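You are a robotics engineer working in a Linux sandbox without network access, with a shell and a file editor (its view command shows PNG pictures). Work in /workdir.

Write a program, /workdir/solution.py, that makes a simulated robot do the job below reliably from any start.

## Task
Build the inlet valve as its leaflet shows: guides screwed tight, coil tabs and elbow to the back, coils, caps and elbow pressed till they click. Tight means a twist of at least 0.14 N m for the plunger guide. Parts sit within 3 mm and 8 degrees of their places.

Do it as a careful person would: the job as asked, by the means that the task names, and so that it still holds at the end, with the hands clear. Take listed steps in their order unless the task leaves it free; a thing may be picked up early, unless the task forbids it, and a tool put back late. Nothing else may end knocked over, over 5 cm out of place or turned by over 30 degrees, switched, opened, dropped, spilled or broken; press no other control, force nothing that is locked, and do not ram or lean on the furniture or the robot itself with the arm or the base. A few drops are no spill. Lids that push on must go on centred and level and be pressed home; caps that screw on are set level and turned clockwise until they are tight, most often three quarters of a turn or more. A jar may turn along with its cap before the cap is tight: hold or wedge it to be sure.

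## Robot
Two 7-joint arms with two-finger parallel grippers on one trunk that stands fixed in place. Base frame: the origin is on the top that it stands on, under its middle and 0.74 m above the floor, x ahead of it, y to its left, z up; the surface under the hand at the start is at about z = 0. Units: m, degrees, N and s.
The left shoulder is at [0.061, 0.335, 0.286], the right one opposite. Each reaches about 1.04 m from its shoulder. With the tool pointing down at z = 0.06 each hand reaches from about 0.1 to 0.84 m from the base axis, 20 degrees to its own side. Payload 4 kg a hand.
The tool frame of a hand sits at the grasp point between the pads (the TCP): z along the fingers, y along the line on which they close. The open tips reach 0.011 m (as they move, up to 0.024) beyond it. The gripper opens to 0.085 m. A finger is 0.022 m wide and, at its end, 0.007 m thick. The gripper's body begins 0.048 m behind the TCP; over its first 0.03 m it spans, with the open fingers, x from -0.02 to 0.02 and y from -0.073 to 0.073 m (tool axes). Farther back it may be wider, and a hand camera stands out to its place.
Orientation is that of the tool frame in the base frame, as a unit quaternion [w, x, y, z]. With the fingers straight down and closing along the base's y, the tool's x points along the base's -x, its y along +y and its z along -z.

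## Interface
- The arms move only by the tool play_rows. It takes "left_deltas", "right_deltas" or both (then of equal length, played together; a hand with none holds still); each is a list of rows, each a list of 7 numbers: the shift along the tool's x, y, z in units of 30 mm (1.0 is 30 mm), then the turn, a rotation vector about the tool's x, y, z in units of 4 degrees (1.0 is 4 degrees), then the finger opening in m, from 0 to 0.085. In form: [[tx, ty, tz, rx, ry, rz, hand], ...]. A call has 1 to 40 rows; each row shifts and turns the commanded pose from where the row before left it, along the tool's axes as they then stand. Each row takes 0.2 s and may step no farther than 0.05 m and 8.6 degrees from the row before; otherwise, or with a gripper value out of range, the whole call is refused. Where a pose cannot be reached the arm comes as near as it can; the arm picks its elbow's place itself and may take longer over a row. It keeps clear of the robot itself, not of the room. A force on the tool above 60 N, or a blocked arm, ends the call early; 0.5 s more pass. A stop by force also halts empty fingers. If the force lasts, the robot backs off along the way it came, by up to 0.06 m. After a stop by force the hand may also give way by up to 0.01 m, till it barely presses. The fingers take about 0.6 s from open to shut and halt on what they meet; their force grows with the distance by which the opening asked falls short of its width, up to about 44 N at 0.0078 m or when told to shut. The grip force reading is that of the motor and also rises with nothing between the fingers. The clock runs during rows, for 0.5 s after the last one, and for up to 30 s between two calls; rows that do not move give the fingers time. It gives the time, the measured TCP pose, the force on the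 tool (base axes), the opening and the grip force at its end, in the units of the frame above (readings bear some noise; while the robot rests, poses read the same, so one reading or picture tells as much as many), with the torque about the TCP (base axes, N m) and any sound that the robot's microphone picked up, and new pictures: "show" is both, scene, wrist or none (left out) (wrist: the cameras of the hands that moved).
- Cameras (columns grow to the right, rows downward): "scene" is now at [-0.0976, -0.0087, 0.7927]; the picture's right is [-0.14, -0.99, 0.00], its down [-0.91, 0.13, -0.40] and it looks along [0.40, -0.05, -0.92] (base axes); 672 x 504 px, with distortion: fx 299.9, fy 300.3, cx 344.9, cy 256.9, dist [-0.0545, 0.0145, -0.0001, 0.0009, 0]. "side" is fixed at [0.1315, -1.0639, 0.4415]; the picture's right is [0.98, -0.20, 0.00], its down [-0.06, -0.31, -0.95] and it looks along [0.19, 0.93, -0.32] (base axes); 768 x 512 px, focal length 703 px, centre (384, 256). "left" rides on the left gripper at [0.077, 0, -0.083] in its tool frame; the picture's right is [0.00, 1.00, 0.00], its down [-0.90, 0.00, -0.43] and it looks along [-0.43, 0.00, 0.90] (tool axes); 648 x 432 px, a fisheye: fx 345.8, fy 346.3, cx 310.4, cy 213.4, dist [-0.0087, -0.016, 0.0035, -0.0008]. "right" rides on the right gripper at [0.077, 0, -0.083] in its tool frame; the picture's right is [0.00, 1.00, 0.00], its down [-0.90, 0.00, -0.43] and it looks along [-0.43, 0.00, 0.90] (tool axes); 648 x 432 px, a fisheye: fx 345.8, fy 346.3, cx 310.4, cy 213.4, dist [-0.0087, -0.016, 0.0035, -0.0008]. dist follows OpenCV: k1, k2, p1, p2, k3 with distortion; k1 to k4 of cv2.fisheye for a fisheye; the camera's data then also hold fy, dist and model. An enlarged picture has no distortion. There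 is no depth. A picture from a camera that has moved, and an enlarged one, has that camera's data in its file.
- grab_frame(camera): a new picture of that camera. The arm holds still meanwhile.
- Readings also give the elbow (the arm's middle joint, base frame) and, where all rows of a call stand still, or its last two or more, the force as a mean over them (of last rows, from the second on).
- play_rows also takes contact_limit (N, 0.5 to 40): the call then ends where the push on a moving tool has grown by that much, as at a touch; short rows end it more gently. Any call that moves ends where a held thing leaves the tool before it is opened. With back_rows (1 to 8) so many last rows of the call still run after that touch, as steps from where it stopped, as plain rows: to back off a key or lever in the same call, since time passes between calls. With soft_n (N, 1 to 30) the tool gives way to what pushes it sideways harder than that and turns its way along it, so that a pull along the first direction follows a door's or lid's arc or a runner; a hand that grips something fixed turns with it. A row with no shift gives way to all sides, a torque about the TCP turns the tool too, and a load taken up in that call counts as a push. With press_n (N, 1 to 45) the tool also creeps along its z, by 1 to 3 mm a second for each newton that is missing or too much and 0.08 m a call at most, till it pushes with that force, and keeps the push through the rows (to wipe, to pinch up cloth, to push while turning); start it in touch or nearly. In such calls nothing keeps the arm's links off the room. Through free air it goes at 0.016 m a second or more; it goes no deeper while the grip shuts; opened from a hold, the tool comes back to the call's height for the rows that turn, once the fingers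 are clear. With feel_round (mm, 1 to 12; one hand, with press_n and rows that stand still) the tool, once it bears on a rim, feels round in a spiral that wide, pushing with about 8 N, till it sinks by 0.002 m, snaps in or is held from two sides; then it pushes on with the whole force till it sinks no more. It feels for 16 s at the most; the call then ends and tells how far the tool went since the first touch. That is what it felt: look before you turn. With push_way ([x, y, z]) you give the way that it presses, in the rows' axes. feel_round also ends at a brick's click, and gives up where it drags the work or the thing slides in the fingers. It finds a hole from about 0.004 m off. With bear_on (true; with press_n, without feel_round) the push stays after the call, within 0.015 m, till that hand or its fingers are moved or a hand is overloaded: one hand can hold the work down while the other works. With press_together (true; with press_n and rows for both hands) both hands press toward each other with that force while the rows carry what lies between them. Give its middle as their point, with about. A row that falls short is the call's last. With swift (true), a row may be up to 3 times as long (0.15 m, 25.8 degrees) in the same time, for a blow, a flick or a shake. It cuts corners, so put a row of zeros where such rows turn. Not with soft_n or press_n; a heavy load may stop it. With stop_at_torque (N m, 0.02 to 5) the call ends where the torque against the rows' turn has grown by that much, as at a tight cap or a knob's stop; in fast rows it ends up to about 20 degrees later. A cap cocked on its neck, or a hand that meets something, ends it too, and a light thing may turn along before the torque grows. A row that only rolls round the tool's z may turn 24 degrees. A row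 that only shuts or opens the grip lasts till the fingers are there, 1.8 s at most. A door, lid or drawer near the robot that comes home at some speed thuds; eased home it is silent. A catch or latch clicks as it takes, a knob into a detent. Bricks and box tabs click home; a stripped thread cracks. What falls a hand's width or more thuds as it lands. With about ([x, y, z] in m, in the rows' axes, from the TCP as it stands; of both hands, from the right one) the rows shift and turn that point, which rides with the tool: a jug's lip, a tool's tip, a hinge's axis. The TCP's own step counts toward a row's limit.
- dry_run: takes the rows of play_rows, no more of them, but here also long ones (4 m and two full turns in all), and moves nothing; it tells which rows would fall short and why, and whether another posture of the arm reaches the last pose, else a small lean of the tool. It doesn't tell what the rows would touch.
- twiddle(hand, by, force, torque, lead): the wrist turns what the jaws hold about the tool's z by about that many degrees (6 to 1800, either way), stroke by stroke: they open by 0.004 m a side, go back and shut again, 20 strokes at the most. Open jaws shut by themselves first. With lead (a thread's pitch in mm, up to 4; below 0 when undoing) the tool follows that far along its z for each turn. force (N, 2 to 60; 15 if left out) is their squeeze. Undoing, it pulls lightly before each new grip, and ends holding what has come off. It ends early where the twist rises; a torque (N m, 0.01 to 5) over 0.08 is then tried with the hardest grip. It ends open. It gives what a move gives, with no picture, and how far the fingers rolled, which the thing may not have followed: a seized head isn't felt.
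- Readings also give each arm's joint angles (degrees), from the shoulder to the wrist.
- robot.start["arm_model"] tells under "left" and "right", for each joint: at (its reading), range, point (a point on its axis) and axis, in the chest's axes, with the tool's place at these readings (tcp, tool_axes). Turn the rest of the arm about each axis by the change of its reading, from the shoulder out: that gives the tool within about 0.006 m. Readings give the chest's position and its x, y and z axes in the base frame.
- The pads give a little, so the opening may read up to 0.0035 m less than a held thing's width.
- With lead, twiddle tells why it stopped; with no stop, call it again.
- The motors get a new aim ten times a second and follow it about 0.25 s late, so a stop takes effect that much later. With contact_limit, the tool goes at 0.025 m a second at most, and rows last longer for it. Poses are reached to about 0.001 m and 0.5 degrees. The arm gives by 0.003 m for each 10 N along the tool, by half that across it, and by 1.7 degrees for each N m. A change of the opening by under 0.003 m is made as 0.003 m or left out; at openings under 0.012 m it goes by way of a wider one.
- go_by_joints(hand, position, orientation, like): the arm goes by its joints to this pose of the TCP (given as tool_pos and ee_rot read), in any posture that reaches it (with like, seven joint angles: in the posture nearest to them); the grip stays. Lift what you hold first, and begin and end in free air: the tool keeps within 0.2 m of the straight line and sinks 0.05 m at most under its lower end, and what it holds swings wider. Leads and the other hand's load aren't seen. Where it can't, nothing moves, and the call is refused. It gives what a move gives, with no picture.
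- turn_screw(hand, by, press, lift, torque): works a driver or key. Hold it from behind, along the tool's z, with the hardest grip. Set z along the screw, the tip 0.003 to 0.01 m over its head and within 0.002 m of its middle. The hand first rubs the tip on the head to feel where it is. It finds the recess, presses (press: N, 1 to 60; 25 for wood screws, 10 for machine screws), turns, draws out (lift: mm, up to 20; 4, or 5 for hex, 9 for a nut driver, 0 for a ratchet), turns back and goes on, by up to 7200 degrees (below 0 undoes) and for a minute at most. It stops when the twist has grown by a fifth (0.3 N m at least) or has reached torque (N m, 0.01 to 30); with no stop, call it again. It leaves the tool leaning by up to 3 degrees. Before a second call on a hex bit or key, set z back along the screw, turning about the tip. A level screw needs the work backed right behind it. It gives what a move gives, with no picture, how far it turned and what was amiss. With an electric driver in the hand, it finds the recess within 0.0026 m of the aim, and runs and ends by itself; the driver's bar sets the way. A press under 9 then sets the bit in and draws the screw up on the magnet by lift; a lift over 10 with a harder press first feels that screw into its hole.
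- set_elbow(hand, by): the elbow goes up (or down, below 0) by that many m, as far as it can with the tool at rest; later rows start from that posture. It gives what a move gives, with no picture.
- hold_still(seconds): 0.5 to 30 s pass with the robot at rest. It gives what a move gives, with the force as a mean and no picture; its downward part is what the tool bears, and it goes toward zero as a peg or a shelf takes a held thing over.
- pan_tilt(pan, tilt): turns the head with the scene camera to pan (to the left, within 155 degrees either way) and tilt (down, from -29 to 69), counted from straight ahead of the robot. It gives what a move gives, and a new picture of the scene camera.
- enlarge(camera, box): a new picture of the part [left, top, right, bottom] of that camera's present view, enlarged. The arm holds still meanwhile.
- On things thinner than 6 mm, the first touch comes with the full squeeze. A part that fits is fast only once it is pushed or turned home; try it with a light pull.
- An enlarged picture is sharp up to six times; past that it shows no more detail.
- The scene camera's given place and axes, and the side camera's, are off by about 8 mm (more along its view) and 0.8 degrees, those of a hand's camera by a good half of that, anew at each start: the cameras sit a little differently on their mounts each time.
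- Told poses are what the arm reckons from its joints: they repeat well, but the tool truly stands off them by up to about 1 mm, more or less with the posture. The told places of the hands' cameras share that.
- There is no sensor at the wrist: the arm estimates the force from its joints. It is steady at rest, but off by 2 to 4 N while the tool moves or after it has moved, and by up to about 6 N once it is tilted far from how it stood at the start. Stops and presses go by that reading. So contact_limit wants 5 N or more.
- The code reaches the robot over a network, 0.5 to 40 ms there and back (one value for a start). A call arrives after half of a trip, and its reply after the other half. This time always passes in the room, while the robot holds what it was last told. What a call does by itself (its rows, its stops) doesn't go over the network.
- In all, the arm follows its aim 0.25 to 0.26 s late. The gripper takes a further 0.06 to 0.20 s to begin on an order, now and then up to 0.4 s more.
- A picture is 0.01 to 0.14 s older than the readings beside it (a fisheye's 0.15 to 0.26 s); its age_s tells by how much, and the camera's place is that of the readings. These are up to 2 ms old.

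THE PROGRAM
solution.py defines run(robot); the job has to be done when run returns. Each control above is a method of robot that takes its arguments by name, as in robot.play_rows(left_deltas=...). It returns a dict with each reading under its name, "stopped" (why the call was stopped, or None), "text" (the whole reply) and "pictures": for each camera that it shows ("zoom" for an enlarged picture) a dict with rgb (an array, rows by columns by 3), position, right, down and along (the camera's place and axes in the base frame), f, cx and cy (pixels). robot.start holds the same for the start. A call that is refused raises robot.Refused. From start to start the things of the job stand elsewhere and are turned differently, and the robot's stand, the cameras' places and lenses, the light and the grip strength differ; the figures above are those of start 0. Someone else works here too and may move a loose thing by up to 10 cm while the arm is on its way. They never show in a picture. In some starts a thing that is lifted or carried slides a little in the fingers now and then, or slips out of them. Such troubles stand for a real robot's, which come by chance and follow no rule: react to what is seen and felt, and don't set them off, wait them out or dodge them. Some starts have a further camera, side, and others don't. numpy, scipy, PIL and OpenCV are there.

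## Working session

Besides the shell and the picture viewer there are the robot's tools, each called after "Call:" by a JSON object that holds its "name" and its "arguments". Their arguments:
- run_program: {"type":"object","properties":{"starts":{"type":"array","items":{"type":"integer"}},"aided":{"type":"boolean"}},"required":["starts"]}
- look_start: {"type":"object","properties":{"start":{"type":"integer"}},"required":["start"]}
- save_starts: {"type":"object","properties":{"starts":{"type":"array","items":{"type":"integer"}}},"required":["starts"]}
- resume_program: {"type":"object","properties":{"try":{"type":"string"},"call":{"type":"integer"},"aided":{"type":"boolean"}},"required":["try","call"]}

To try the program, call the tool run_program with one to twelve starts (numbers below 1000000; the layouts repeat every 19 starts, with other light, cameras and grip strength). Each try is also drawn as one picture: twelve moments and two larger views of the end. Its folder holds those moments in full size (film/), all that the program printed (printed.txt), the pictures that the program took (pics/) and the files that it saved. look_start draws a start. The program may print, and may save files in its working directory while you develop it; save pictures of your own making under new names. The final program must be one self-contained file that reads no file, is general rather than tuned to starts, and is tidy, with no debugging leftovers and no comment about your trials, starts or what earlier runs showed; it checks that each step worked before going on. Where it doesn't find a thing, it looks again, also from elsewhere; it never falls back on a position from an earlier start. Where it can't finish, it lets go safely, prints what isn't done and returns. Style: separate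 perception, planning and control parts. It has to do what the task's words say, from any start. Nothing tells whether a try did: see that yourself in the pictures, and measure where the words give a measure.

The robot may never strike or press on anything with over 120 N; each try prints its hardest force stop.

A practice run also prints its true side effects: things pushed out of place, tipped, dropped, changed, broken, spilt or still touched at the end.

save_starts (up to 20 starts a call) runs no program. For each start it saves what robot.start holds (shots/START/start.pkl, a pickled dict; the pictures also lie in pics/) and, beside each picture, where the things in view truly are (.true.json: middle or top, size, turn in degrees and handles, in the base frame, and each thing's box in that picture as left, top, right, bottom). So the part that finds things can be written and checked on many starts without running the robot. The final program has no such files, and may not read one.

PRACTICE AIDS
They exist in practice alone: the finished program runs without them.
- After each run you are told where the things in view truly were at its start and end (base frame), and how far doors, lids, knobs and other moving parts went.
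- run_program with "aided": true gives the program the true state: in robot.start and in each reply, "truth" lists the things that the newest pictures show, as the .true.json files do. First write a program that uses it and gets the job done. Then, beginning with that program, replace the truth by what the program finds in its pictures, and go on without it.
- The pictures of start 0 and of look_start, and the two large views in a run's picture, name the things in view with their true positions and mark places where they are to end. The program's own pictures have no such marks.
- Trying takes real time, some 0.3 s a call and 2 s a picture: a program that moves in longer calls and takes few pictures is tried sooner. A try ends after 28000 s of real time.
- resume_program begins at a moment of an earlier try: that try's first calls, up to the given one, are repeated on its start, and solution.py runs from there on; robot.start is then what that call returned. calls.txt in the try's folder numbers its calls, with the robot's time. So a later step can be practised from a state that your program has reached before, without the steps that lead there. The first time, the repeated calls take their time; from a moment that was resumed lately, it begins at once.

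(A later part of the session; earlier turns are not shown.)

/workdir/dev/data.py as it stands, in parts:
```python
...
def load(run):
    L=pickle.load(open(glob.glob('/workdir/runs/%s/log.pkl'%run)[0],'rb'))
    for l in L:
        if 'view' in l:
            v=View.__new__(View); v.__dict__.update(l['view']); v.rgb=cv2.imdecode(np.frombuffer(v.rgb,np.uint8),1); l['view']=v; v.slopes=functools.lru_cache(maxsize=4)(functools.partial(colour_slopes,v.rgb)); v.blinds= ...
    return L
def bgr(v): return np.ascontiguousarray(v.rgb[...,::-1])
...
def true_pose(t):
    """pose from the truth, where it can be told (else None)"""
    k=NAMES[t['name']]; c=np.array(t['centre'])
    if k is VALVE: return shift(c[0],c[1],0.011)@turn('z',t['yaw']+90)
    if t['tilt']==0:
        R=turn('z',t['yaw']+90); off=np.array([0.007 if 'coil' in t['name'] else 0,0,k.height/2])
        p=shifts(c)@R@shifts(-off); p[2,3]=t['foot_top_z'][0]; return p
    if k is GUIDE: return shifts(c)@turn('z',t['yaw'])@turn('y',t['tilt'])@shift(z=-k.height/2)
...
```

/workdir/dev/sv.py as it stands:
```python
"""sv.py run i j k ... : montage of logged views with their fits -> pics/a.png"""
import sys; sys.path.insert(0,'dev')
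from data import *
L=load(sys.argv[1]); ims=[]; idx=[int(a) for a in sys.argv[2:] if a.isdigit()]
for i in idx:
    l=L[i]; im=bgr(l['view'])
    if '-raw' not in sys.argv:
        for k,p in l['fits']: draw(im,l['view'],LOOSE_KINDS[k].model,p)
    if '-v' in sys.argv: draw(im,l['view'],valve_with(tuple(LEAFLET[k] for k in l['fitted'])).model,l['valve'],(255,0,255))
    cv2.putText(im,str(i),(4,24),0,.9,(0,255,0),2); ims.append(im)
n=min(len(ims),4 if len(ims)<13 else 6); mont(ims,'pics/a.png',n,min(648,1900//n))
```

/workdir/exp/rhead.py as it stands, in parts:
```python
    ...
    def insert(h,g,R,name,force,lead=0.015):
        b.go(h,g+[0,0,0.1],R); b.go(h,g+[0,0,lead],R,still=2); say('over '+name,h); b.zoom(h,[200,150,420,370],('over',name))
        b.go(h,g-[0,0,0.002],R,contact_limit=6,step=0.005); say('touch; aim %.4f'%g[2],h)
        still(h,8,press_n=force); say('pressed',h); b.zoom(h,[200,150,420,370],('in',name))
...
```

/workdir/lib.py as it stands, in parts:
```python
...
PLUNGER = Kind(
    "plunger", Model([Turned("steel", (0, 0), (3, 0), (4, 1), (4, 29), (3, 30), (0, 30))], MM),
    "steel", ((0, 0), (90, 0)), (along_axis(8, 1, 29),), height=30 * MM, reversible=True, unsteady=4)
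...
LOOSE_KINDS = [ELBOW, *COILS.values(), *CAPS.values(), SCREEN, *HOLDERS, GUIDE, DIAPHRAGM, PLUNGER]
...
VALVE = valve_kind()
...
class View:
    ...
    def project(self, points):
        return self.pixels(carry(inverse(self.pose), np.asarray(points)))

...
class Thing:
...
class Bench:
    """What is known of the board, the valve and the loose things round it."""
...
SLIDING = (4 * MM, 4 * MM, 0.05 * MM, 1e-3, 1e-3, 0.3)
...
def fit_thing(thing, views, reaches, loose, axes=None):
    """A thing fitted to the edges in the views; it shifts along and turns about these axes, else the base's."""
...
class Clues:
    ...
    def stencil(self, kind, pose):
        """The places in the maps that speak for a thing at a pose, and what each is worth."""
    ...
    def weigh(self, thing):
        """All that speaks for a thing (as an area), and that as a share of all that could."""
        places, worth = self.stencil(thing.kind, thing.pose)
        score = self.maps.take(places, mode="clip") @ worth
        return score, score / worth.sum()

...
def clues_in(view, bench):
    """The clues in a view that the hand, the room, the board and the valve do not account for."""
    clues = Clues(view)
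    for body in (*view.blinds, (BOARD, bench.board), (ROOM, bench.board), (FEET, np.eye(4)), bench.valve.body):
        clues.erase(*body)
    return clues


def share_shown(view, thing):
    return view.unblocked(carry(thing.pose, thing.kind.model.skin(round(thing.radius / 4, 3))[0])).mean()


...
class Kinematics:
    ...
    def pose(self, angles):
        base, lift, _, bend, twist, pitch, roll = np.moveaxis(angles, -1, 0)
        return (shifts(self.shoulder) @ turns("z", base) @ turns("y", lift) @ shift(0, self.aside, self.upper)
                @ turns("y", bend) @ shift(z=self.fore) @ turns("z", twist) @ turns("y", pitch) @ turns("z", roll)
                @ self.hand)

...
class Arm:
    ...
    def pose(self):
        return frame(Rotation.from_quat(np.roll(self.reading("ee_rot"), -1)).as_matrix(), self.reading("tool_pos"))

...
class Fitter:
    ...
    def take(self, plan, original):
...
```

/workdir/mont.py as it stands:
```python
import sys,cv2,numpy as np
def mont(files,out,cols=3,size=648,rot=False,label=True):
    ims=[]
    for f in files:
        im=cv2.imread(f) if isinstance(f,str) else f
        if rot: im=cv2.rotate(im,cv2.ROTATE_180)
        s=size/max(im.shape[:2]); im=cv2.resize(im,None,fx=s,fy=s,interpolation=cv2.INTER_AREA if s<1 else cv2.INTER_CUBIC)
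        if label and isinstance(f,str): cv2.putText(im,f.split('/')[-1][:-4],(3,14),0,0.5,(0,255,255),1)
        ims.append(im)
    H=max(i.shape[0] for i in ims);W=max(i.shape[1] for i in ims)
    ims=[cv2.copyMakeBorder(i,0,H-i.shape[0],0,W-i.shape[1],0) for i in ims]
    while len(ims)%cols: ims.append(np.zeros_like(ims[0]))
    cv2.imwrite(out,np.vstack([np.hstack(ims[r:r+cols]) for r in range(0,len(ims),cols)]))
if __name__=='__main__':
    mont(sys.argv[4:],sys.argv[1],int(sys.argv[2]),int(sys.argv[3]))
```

View /workdir/pics/a.png

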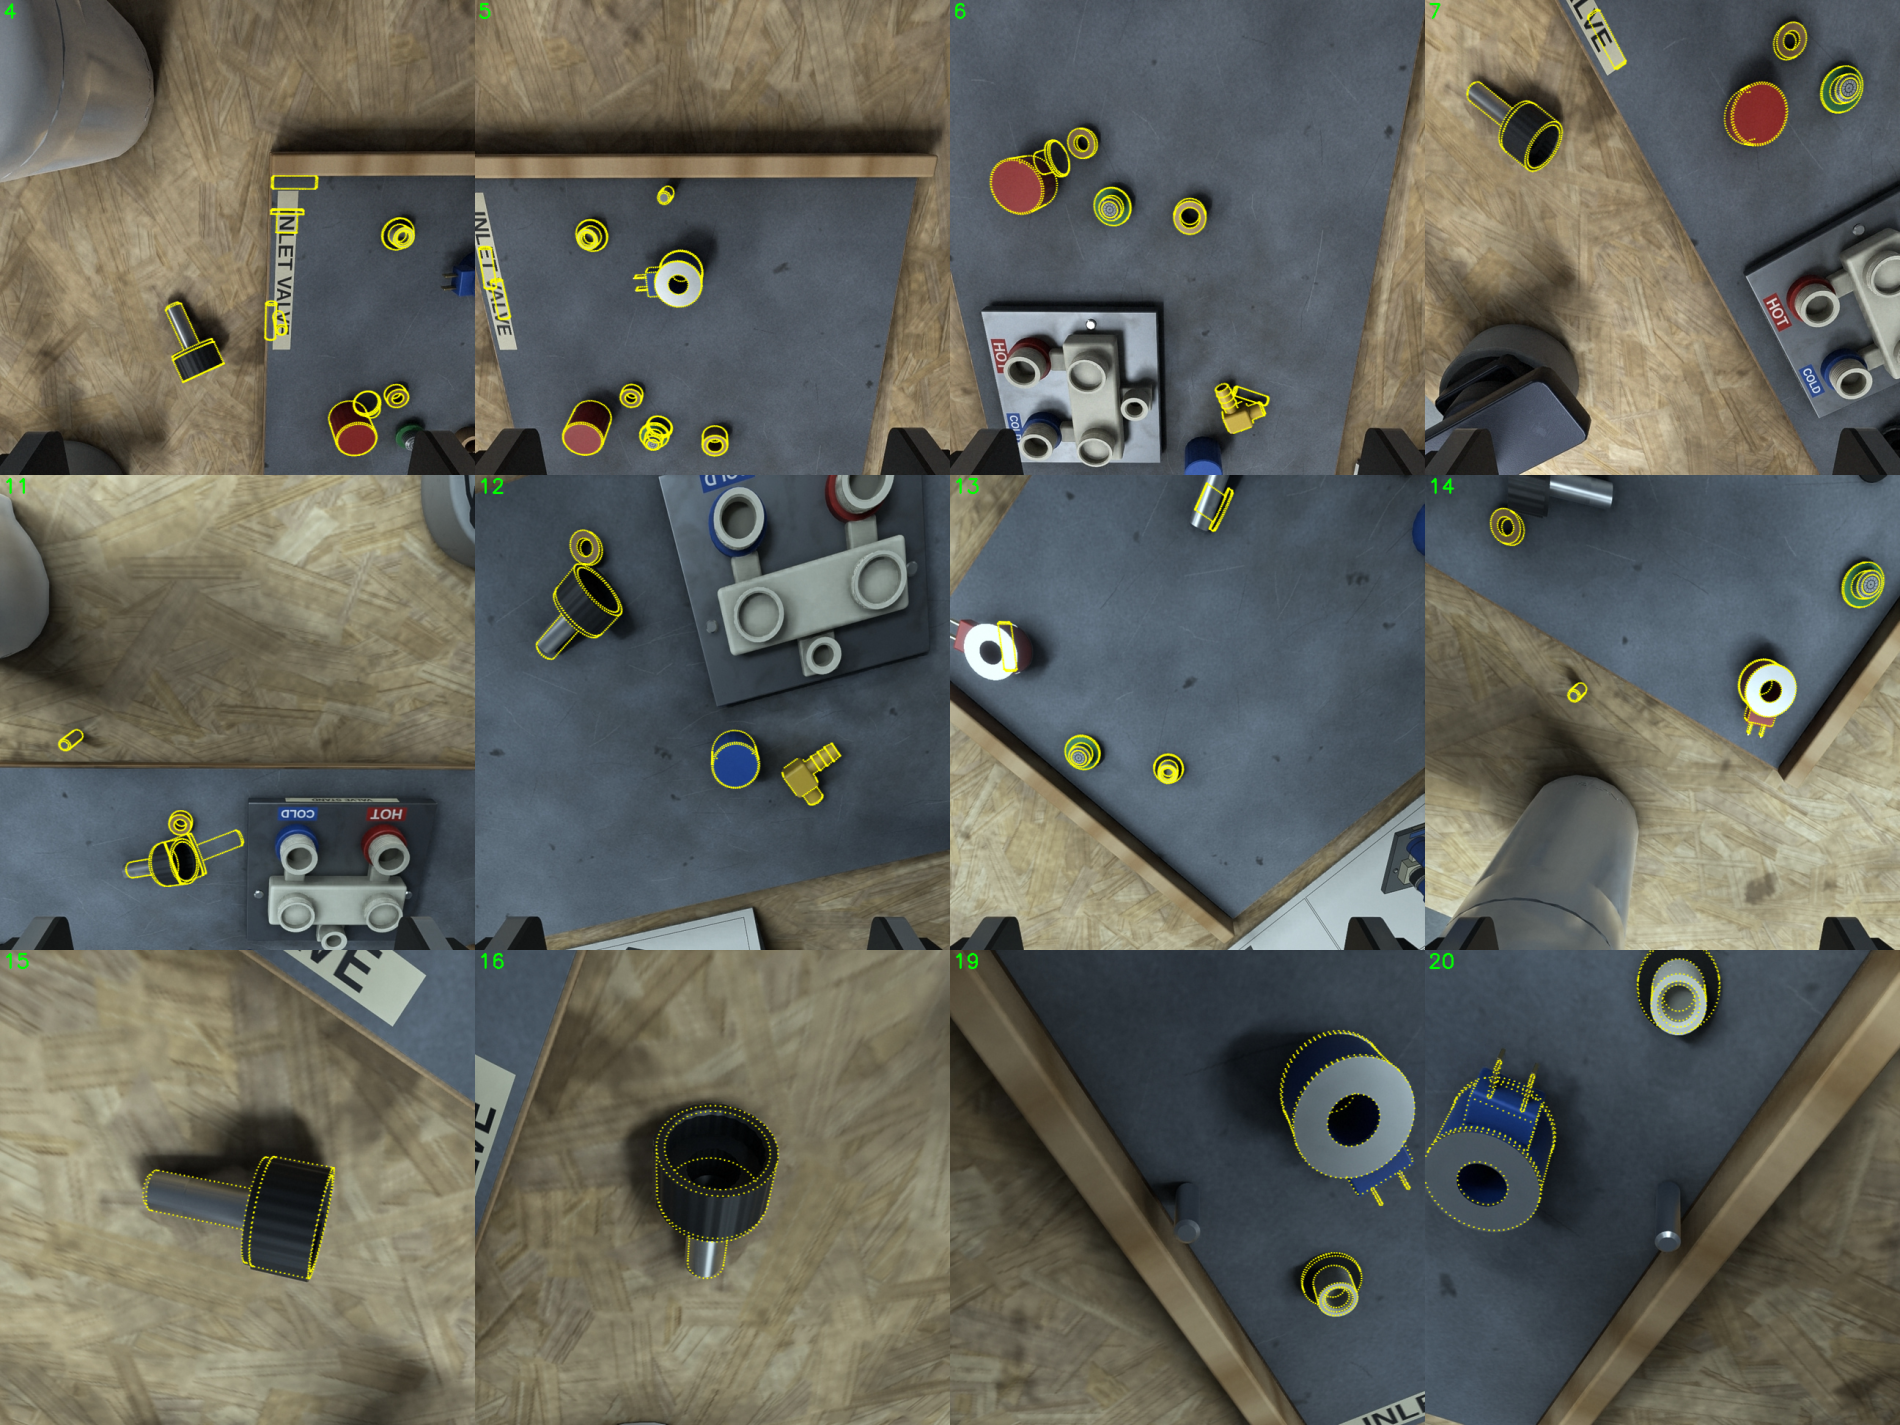

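```bash
cd /workdir; cat src/d_spotting.py
```

```text
# Each paint as ranges of brightness, red over green and green over blue, in logarithms against
# the board's grey; then what it costs to find something else where that paint should be.
PAINTS = {
    "red": ((-9, 9), (0.48, 9), (-0.3, 0.35), 1.0),
    "blue": ((-9, 9), (-9, -0.04), (-9, -0.22), 1.0),
    "green": ((-9, 9), (-9, -0.2), (0.1, 9), 1.0),
    "yellow": ((-9, 9), (0.05, 0.6), (0.62, 9), 1.0),
    "brown": ((-1.2, 9), (0.2, 0.48), (0.15, 0.62), 1.0),
    "black": ((-9, -0.55), (-0.14, 0.14), (-0.14, 0.2), 0.7),
    "white": ((0.1, 9), (-0.03, 0.1), (0.035, 0.2), 0.3),
    "steel": ((-1.4, 9), (-0.1, 0.1), (-0.1, 0.13), 0.25),
}
EDGE_WAYS = 8           # edges are sorted into so many directions
EDGE_WORTH = 3 * MM     # an edge counts as much as a strip of paint this wide


@functools.lru_cache(maxsize=None)
def aspect(model, direction):
    """What shows of a model from afar: points on its paints and edges, as (point, way, paint, worth)."""
    middle, radius = model.bounds
    eye = middle + 0.3 * unit(direction)
    points, normals, paints = model.skin(round(radius / 8, 3))
    areas = np.sum(normals * unit(eye - points), axis=1)
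    seen = (areas > 0) & np.isin(paints, list(PAINTS))
    seen[seen] = ~model.hides(points[seen], eye)
    every = max(1, round(radius / 9 / model.step))
    edges, ways = (column[::every] for column in model.lines(eye))
    lengths = every * model.step * np.linalg.norm(np.cross(ways, unit(direction)), axis=1)
    return (np.vstack([points[seen], edges]), np.vstack([0 * points[seen], ways]),
            np.array([list(PAINTS).index(paint) for paint in paints[seen]] + [-1] * len(edges)),
            np.concatenate([areas[seen], EDGE_WORTH * lengths]).astype(np.float32))


class Clues:
    """Coarse maps of how much each spot of a view speaks for each paint and each direction of edge."""

    CELL, BORDER = 0.9 * MM, 110

    def __init__(self, view):
        self.view, self.from_base = view, inverse(view.pose)
        self.shrink = self.CELL * view.focal / np.linalg.norm(view.at_height(view.size / 2, 0.02) - view.eye)
        size = np.rint(view.size / self.shrink).astype(int)
        self.shrink = view.size / size
        tones = np.log(cv2.resize(view.rgb.astype(np.float32), size, interpolation=cv2.INTER_AREA) + 8) - view.grey
        features = tones.mean(-1), tones[..., 0] - tones[..., 1], tones[..., 1] - tones[..., 2]
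        maps = []
        for paint, (*ranges, cost) in PAINTS.items():
            match = np.prod([ramp(feature, low - soft, low + soft) * ramp(feature, high + soft, high - soft)
                             for feature, (low, high), soft in zip(features, ranges, (0.2, 0.04, 0.04))], axis=0)
            telling = match * ramp(cv2.blur(match, (91, 91)), 0.7, 0.15)
            if paint == "steel":        # it mirrors what is round it, but never quite
                levels = np.clip(features[0] * 50 + 128, 0, 255).astype(np.uint8)
                odd = ramp(np.abs(levels.astype(np.float32) - cv2.medianBlur(levels, 31)), 4, 20)
                telling = np.maximum(0.5 * odd, match * cv2.medianBlur(np.uint8(match < 0.5), 31))
            maps.append(telling - cost * (1 - match))
        maps += self.edge_maps(size)
        self.maps = np.pad(np.array(maps, np.float32), ((0, 0), (self.BORDER,) * 2, (self.BORDER,) * 2))

    def edge_maps(self, size):
        (slope_x, slope_y), noise = self.view.slopes(max(1.1, round(0.35 * self.shrink[0], 1)))
        xx, yy, xy = (np.sum(a * b, axis=-1) for a, b in ((slope_x, slope_x), (slope_y, slope_y), (slope_x, slope_y)))
        power, way = np.hypot(xx - yy, 2 * xy), np.arctan2(2 * xy, xx - yy)
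        strength = power / (power + (0.02 + 3 * noise) ** 2)
        spread = np.ones((int(2 * self.shrink[0]) | 1,) * 2, np.uint8)
        maps = []
        for angle in np.arange(EDGE_WAYS) * 2 * np.pi / EDGE_WAYS:
            along = cv2.dilate(strength * np.maximum(np.cos(way - np.float32(angle)), 0) ** 2, spread)
            along = cv2.resize(along, size, interpolation=cv2.INTER_AREA)
            maps.append(along - cv2.blur(along, (25, 25)) - 0.15)
        return maps

    def cells(self, pixels):
        return np.floor(np.clip((pixels + 0.5) / self.shrink, -1e4, 1e4)).astype(np.int32) + self.BORDER

    def places(self, pixels):
        """Indices into the flattened first map."""
        return self.cells(pixels) @ (1, self.maps.shape[2])

    def erase(self, model, pose):
        """Forgets what a known thing accounts for; of its floor, only the edges."""
        mask, in_camera = np.zeros(self.maps.shape[1:], np.uint8), self.from_base @ pose
        for points in model.lattices:
            points = carry(in_camera, points)
            if np.any(points[:, 2] > 0.02):
                cv2.fillConvexPoly(mask, cv2.convexHull(self.cells(self.view.pixels(points[points[:, 2] > 0.02]))), 1)
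        if model.floor:
            eye = inverse(in_camera)[:3, 3]
            points = model.floor.lines(eye, 2 * MM)[0]
            cells = self.cells(self.view.pixels(carry(in_camera, points[~model.hides(points, eye)])))
            cells = cells[np.all((cells >= 0) & (cells < mask.shape[::-1]), axis=1)]
            mask[cells[:, 1], cells[:, 0]] = 1
        self.maps[:, cv2.dilate(mask, np.ones((5, 5), np.uint8)) > 0] = 0

    def stencil(self, kind, pose):
        """The places in the maps that speak for a thing at a pose, and what each is worth."""
        direction = unit((self.view.eye - pose[:3, 3]) @ pose[:3, :3] - kind.model.bounds[0])
        if kind.round:
            pose = pose @ turns("z", np.degrees(np.arctan2(direction[1], direction[0])))
            direction = 3 * np.array([np.hypot(direction[0], direction[1]), 0, direction[2]])
        points, ways, paints, worth = aspect(kind.model, tuple(np.rint(4 * direction)))
        in_camera = self.from_base @ pose
        pixels = self.view.pixels(carry(in_camera, points))
        run = self.view.pixels(carry(in_camera, points + 1e-4 * ways)) - pixels
        way = np.rint(np.arctan2(-run[:, 0], run[:, 1]) / np.pi * EDGE_WAYS).astype(int) % EDGE_WAYS
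        layers = np.where(paints < 0, len(PAINTS) + way, paints)
        return layers * self.maps[0].size + self.places(pixels), worth

    def weigh(self, thing):
        """All that speaks for a thing (as an area), and that as a share of all that could."""
        places, worth = self.stencil(thing.kind, thing.pose)
        score = self.maps.take(places, mode="clip") @ worth
        return score, score / worth.sum()

    def leads(self, kind):
        """Clusters of pixels at which a thing of this kind may have its middle."""
        radius = kind.model.bounds[1] / self.CELL
        every, span = int(np.clip(radius / 11, 1, 3)), int(1.2 * radius) | 1
        paint = np.maximum(self.maps[list(PAINTS).index(kind.colour)], 0)
        density = cv2.blur(paint, (span, span))[::every, ::every]
        dense = density > 0.07
        cells, density = every * np.argwhere(dense)[:, ::-1], density[dense]
        while len(cells):
            near = np.abs(cells - cells[density.argmax()]).max(1) <= radius
            yield (cells[near] - self.BORDER + 0.5) * self.shrink - 0.5
            cells, density = cells[~near], density[~near]

    def guesses(self, kind, standing):
        """For each cluster of leads and each way of lying: the best (score, kind, rotation, pixel)."""
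        centring, height = shifts(-kind.model.bounds[0]), BOARD_TOP + kind.model.bounds[1] / 2
        for cluster in self.leads(kind):
            centre = cluster.mean(0)
            origin, offsets = shifts(self.view.at_height(centre, height)), self.places(cluster) - self.places(centre)
            for tilt, spin in (rest for rest in kind.rests if (rest[0] == 0) == standing):
                yaws = [0] if kind.round and tilt % 180 == 0 else range(0, 180 if kind.reversible else 360, 15)
                tries = []
                for rotation in turns("z", yaws) @ turns("y", tilt) @ turns("z", spin):
                    places, worth = self.stencil(kind, origin @ rotation @ centring)
                    scores = self.maps.take(offsets[:, None] + places, mode="clip") @ worth
                    if scores.max() > 0.12 * worth.sum():
                        tries.append((scores.max(), kind, rotation, cluster[scores.argmax()]))
                yield from sorted(tries, key=lambda guess: -guess[0])[:1]


def board_grey(view, bench):
    """The board's tone in a view, or None if too little of it shows."""
    pixels = np.stack(np.meshgrid(*(np.arange(8, n, 16) for n in view.size)), -1).reshape(-1, 2)
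    pixels = pixels[bench.ground(view.at_height(pixels, BOARD_TOP)) == BOARD_TOP]
    tones = np.log(view.rgb[pixels[:, 1], pixels[:, 0]].astype(np.float32) + 8)
    tones = tones[np.ptp(tones, axis=1) < 0.25] if len(tones) else tones
    return np.median(tones, axis=0) if len(tones) > 200 else None


def rested(bench, kind, pose, eye):
    """The pose, slid along the line of sight until the thing touches the ground."""
    ray = carry(pose, kind.model.bounds[0]) - eye
    for _ in range(3):
        pose = shifts(-bench.gap_under(kind, pose) * ray / ray[2]) @ pose
    return pose


def examine(clues, bench, kind, rotation, pixel):
    """Fits one guess to the view."""
    view, (middle, radius) = clues.view, kind.model.bounds
    standing = abs(rotation[2, 2]) > 0.99
    pose = rested(bench, kind, shifts(view.at_height(pixel, 0.02)) @ rotation @ shifts(-middle), view.eye)
    reach = max(radius / MM / (15 if standing else 6), 2.5)
    thing = fit_thing(Thing(kind, pose), [view], (reach, 2, 1), SLIDING if standing else TUMBLING)
    thing.pose = rested(bench, kind, thing.pose, view.eye)
    thing.score, thing.share = clues.weigh(thing)
    return thing


def spot(clues, bench, kinds):
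    """The things of these kinds that the clues show."""
    clues, found = copy.copy(clues), []
    clues.maps = clues.maps.copy()
    for colour in dict.fromkeys(kind.colour for kind in kinds):
        fresh = []
        for standing in (True, False):
            guesses = [guess for kind in kinds if kind.colour == colour for guess in clues.guesses(kind, standing)]
            for best in itertools.islice(winners(clues, bench, guesses), 6):
                clashes = [thing for thing in fresh if thing.clashes(best)]
                if best.credible and best.merit > sum(thing.merit for thing in clashes):
                    fresh = [thing for thing in fresh if thing not in clashes] + [best]
            for thing in [thing for thing in fresh if thing.sure]:
                clues.erase(thing.kind.model, thing.pose)
        for thing in fresh:
            clues.erase(thing.kind.model, thing.pose)
        found += fresh
    return found


def winners(clues, bench, guesses):
    """Of each group of guesses that vie for one place, the one that fits best."""
    guesses = sorted(guesses, key=lambda guess: -guess[0])
    while guesses:
        reach = guesses[0][1].model.bounds[1] / clues.CELL * clues.shrink[0]
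        near = [np.linalg.norm(guess[3] - guesses[0][3]) < reach for guess in guesses]
        rivals = [examine(clues, bench, *guess[1:]) for guess in list(itertools.compress(guesses, near))[:3]]
        guesses = [guess for guess, used in zip(guesses, near) if not used]
        yield max(rivals, key=lambda thing: thing.merit)
```

```bash
cd /workdir; cat > /tmp/t1.py <<'E'
import sys; sys.path.insert(0,'/workdir/dev')
from data import *
L=load('021_start0')
for i,l in enumerate(L):
    if l['valve'] is None or i<4: continue
    b=Bench(l['board'],Thing(VALVE,l['valve']))
    for t in l['truth'] or []:
        if t['name']=='steel plunger':
            th=Thing(PLUNGER,true_pose(t)); v=l['view']
            if share_shown(v,th)>.8:
                f=fit_thing(th,[v],(3,2,1),SLIDING); c=clues_in(v,b)
                got=[p for k,p in l['fits'] if LOOSE_KINDS[k] is PLUNGER and np.linalg.norm(p[:3,3]-th.pose[:3,3])<.006]
                print(i,t['centre'],(f.middle-th.middle)*1e3,'sup %.2f share %.2f'%(f.support,c.weigh(f)[1]),'got',len(got),'noise %.4f'%v.slopes(1.1)[1],'scale %.1f'%(v.focal/np.linalg.norm(v.eye-th.middle)/1e3))
E
python3 /tmp/t1.py; python3 dev/sv.py 021_start0 19 20 28 29 -raw
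```

```text
5 [0.329, 0.266, 0.026] [-0.0517 -0.889  -0.0001] sup 0.36 share 0.30 got 1 noise 0.0074 scale 1.9
11 [0.16, -0.281, 0.015] [-0.2155 -0.2415 -0.    ] sup 0.43 share 0.20 got 1 noise 0.0061 scale 1.7
14 [0.16, -0.281, 0.015] [-1.8739 -0.6469 -0.    ] sup 0.35 share 0.22 got 1 noise 0.0061 scale 1.8
17 [0.16, -0.281, 0.015] [-0.9789  0.0385 -0.0003] sup 0.56 share 0.20 got 0 noise 0.0045 scale 4.1
18 [0.16, -0.281, 0.015] [-1.7455 -0.0813 -0.0004] sup 0.59 share 0.03 got 0 noise 0.0046 scale 4.1
19 [0.329, 0.266, 0.026] [-1.1377  0.5691 -0.0001] sup 0.55 share 0.11 got 0 noise 0.0056 scale 4.2
20 [0.329, 0.266, 0.026] [-0.4252  0.7876 -0.0001] sup 0.63 share 0.04 got 0 noise 0.0055 scale 4.1
21 [0.16, -0.281, 0.015] [-1.2177 -0.436  -0.0001] sup 0.51 share 0.02 got 0 noise 0.0049 scale 3.1
22 [0.16, -0.281, 0.015] [-1.3728 -0.9337 -0.0003] sup 0.75 share 0.07 got 0 noise 0.0048 scale 3.0
34 [0.16, -0.281, 0.015] [-1.4497 -0.9844 -0.0002] sup 0.56 share 0.00 got 0 noise 0.0051 scale 2.9
```

View /workdir/pics/a.png

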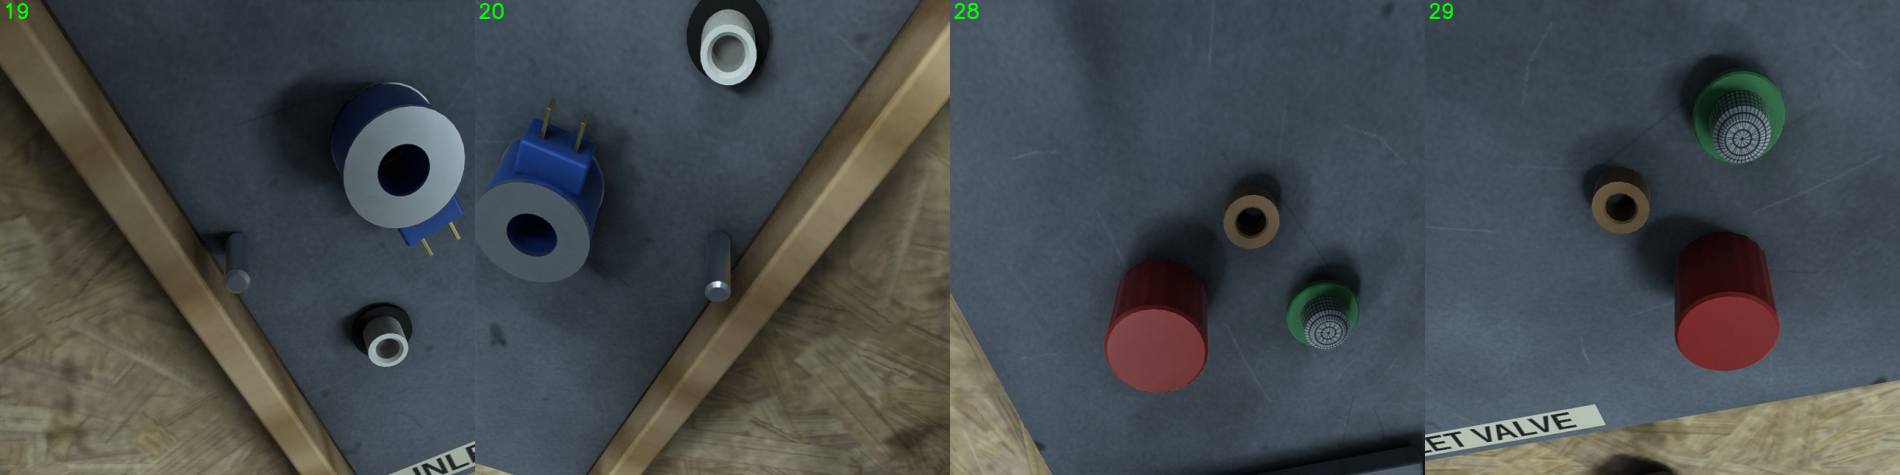

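```bash
cd /workdir; cat > /tmp/t2.py <<'E'
import sys; sys.path.insert(0,'/workdir/dev')
from data import *
L=load('021_start0'); ims=[[],[],[]]
for i in (17,18,21,22,34,20,19):
    l=L[i]; b=Bench(l['board'],Thing(VALVE,l['valve'])); v=l['view']
    t=[t for t in l['truth'] if t['name']=='steel plunger' and share_shown(v,Thing(PLUNGER,true_pose(t)))>.8][0]
    f=fit_thing(Thing(PLUNGER,true_pose(t)),[v],(3,2,1),SLIDING); c=clues_in(v,b)
    p=v.project(f.middle); ims[0].append(cv2.resize(cv2.getRectSubPix(bgr(v),(160,160),tuple(p)),(260,260)))
    q=(p+.5)/c.shrink+c.BORDER; n=int(160/c.shrink[0])
    for row,m in ((1,c.maps[7]),(2,c.maps[8:].max(0))):
        ims[row].append(cv2.cvtColor(cv2.resize(np.uint8(np.clip(cv2.getRectSubPix(m,(n,n),tuple(q))*170+80,0,255)),(260,260),interpolation=0),8))
    pl,w=c.stencil(PLUNGER,f.pose); val=c.maps.take(pl); e=pl>=8*c.maps[0].size
    print(i,v.grey,'paint %.0f %.2f edge %.0f %.2f'%(w[~e].sum()*1e6,val[~e]@w[~e]/w[~e].sum(),w[e].sum()*1e6,val[e]@w[e]/w[e].sum()))
cv2.imwrite('pics/a.png',np.vstack([np.hstack(r) for r in ims]))
E
python3 /tmp/t2.py
```

```text
17 [4.4188 4.5539 4.654 ] paint 196 0.04 edge 294 0.30
18 [4.4188 4.5539 4.654 ] paint 196 0.01 edge 294 0.05
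21 [4.1271 4.2485 4.3567] paint 181 0.01 edge 274 0.04
22 [4.4248 4.5539 4.6634] paint 196 0.04 edge 294 0.09
34 [4.2767 4.4188 4.5218] paint 209 0.00 edge 304 0.00
20 [4.2627 4.382  4.4773] paint 165 0.03 edge 265 0.05
19 [4.1109 4.2485 4.3438] paint 134 0.10 edge 247 0.11
```

View /workdir/pics/a.png

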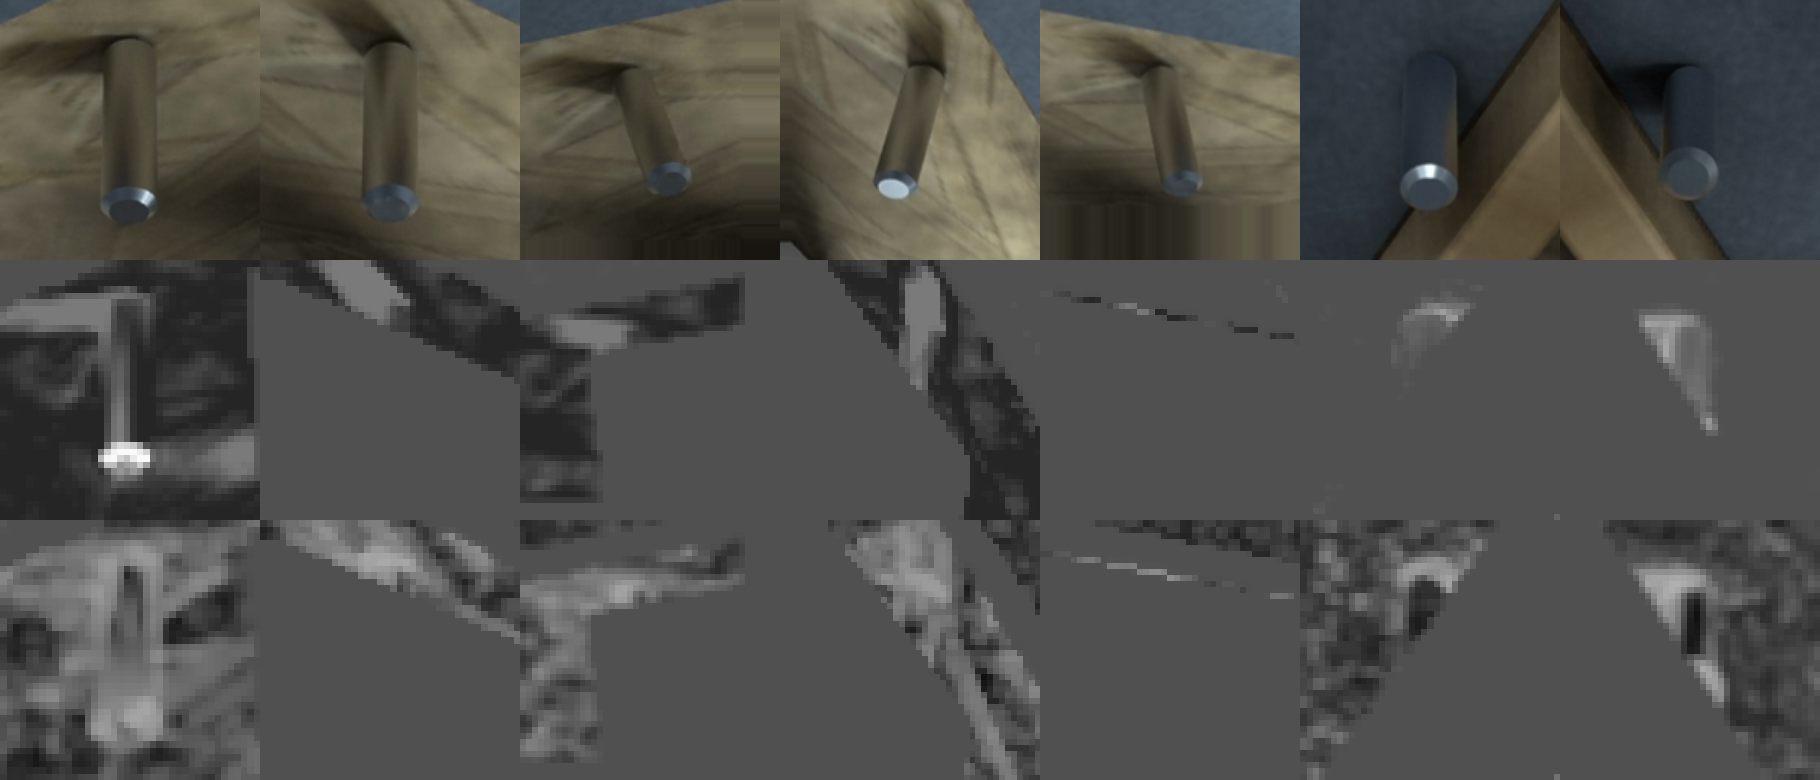

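```bash
cd /workdir; ls runs/021_start0; sed -n 160,170p runs/021_start0/calls.txt | cut -c1-300; ls runs/021_start0/pics | wc -l; du -sh runs/021_start0; df -h . | tail -1; cat dev/t_plan.py
```

```text
calls.txt
film
film.png
log.pkl
log.txt
pics
printed.txt
solution.py
160 351.2 s play_rows
161 353.1 s play_rows
162 354.2 s play_rows
163 356.3 s play_rows
164 359.1 s play_rows
165 361.9 s play_rows
166 362.9 s play_rows
167 363.8 s play_rows
168 365.2 s play_rows
169 366.8 s play_rows
170 368.3 s play_rows
110
39M	runs/021_start0
/dev/vda        252G  2.4G   79G   3% /
import sys; sys.path.insert(0,'dev')
from data import *
class R: pass
KINDS=[VALVE,ELBOW,*COILS.values(),*CAPS.values(),SCREEN,*HOLDERS,GUIDE,DIAPHRAGM,PLUNGER]
rows=pickle.load(open('dev/spots.pkl','rb'))
rb=R(); rb.start=pickle.load(open('shots/0/start.pkl','rb')); rd=dict(rb.start)
arms=[Arm(rb,s,rd) for s in ('left','right')]
def desc(p,th): return '%s%.0f/%.0f%s c%.1f'%(p.arm.side[0],lean(p.thing.pose@p.grip),lean(p.goal@p.grip),'' if p.opening-p.width>.012 else ' o%.0f'%((p.opening-p.width)*1e3),p.cost)
for r in sys.argv[1:] or RUNS:
    T=load(r)[0]['truth']; b=[t for t in T if 'board' in t['name']][0]['centre']; bench=Bench(shift(b[0],b[1])); bench.valve=Thing(VALVE,true_pose([t for t in T if t['name']=='valve body'][0]))
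    for t in T:
        if t['name'] in NAMES and t['name']!='valve body':
            c=[x for x in rows if x['run']==r and x['ok'] and x['tc']==t['centre'] and x['kind']!='holder']
            bench.loose.append(Thing(NAMES[t['name']],true_pose(t) if t['tilt']==0 else max(c,key=lambda x:x['sup']*x['score'])['pose']))
    for h,k in (((.019,.139),0),((-.114,-.123),1),((-.052,.186),0)): bench.loose.append(Thing(HOLDERS[k],shift(b[0]+h[0],b[1]+h[1],.011)))
    out=[]; t0=time.time(); dice=np.zeros
    for i,step in enumerate(LEAFLET):
        bench.valve.kind=valve_with(tuple(LEAFLET[:i])); th=[t for t in bench.loose if t.kind is step.kind][0]; s=step.kind.name[:6]+'(%.0f) '%th.tilt
        for k in range(4):
            p=plan_next(arms,bench,th,step,dice,2+k)
            if not p: s+='FAIL %s'%th.middle.round(3); break
            if p.final: s+=desc(p,th); break
            s+='stage '+desc(p,th)+' -> '; th.pose=p.goal if abs(Thing(th.kind,p.goal).tilt-35)>1 else shift(*p.goal[:2,3],.011)
        bench.loose.remove(th)
        if not p or p.cost>3.2 or s.count('stage')>(th.kind is GUIDE) or lean(th.pose@p.grip)>4 or any(float(x.split()[0])>6.5 for x in s.split(' c')[1:] if x[0].isdigit()): out.append(s)
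    print(r,round(time.time()-t0,1),' | '.join(out))
```

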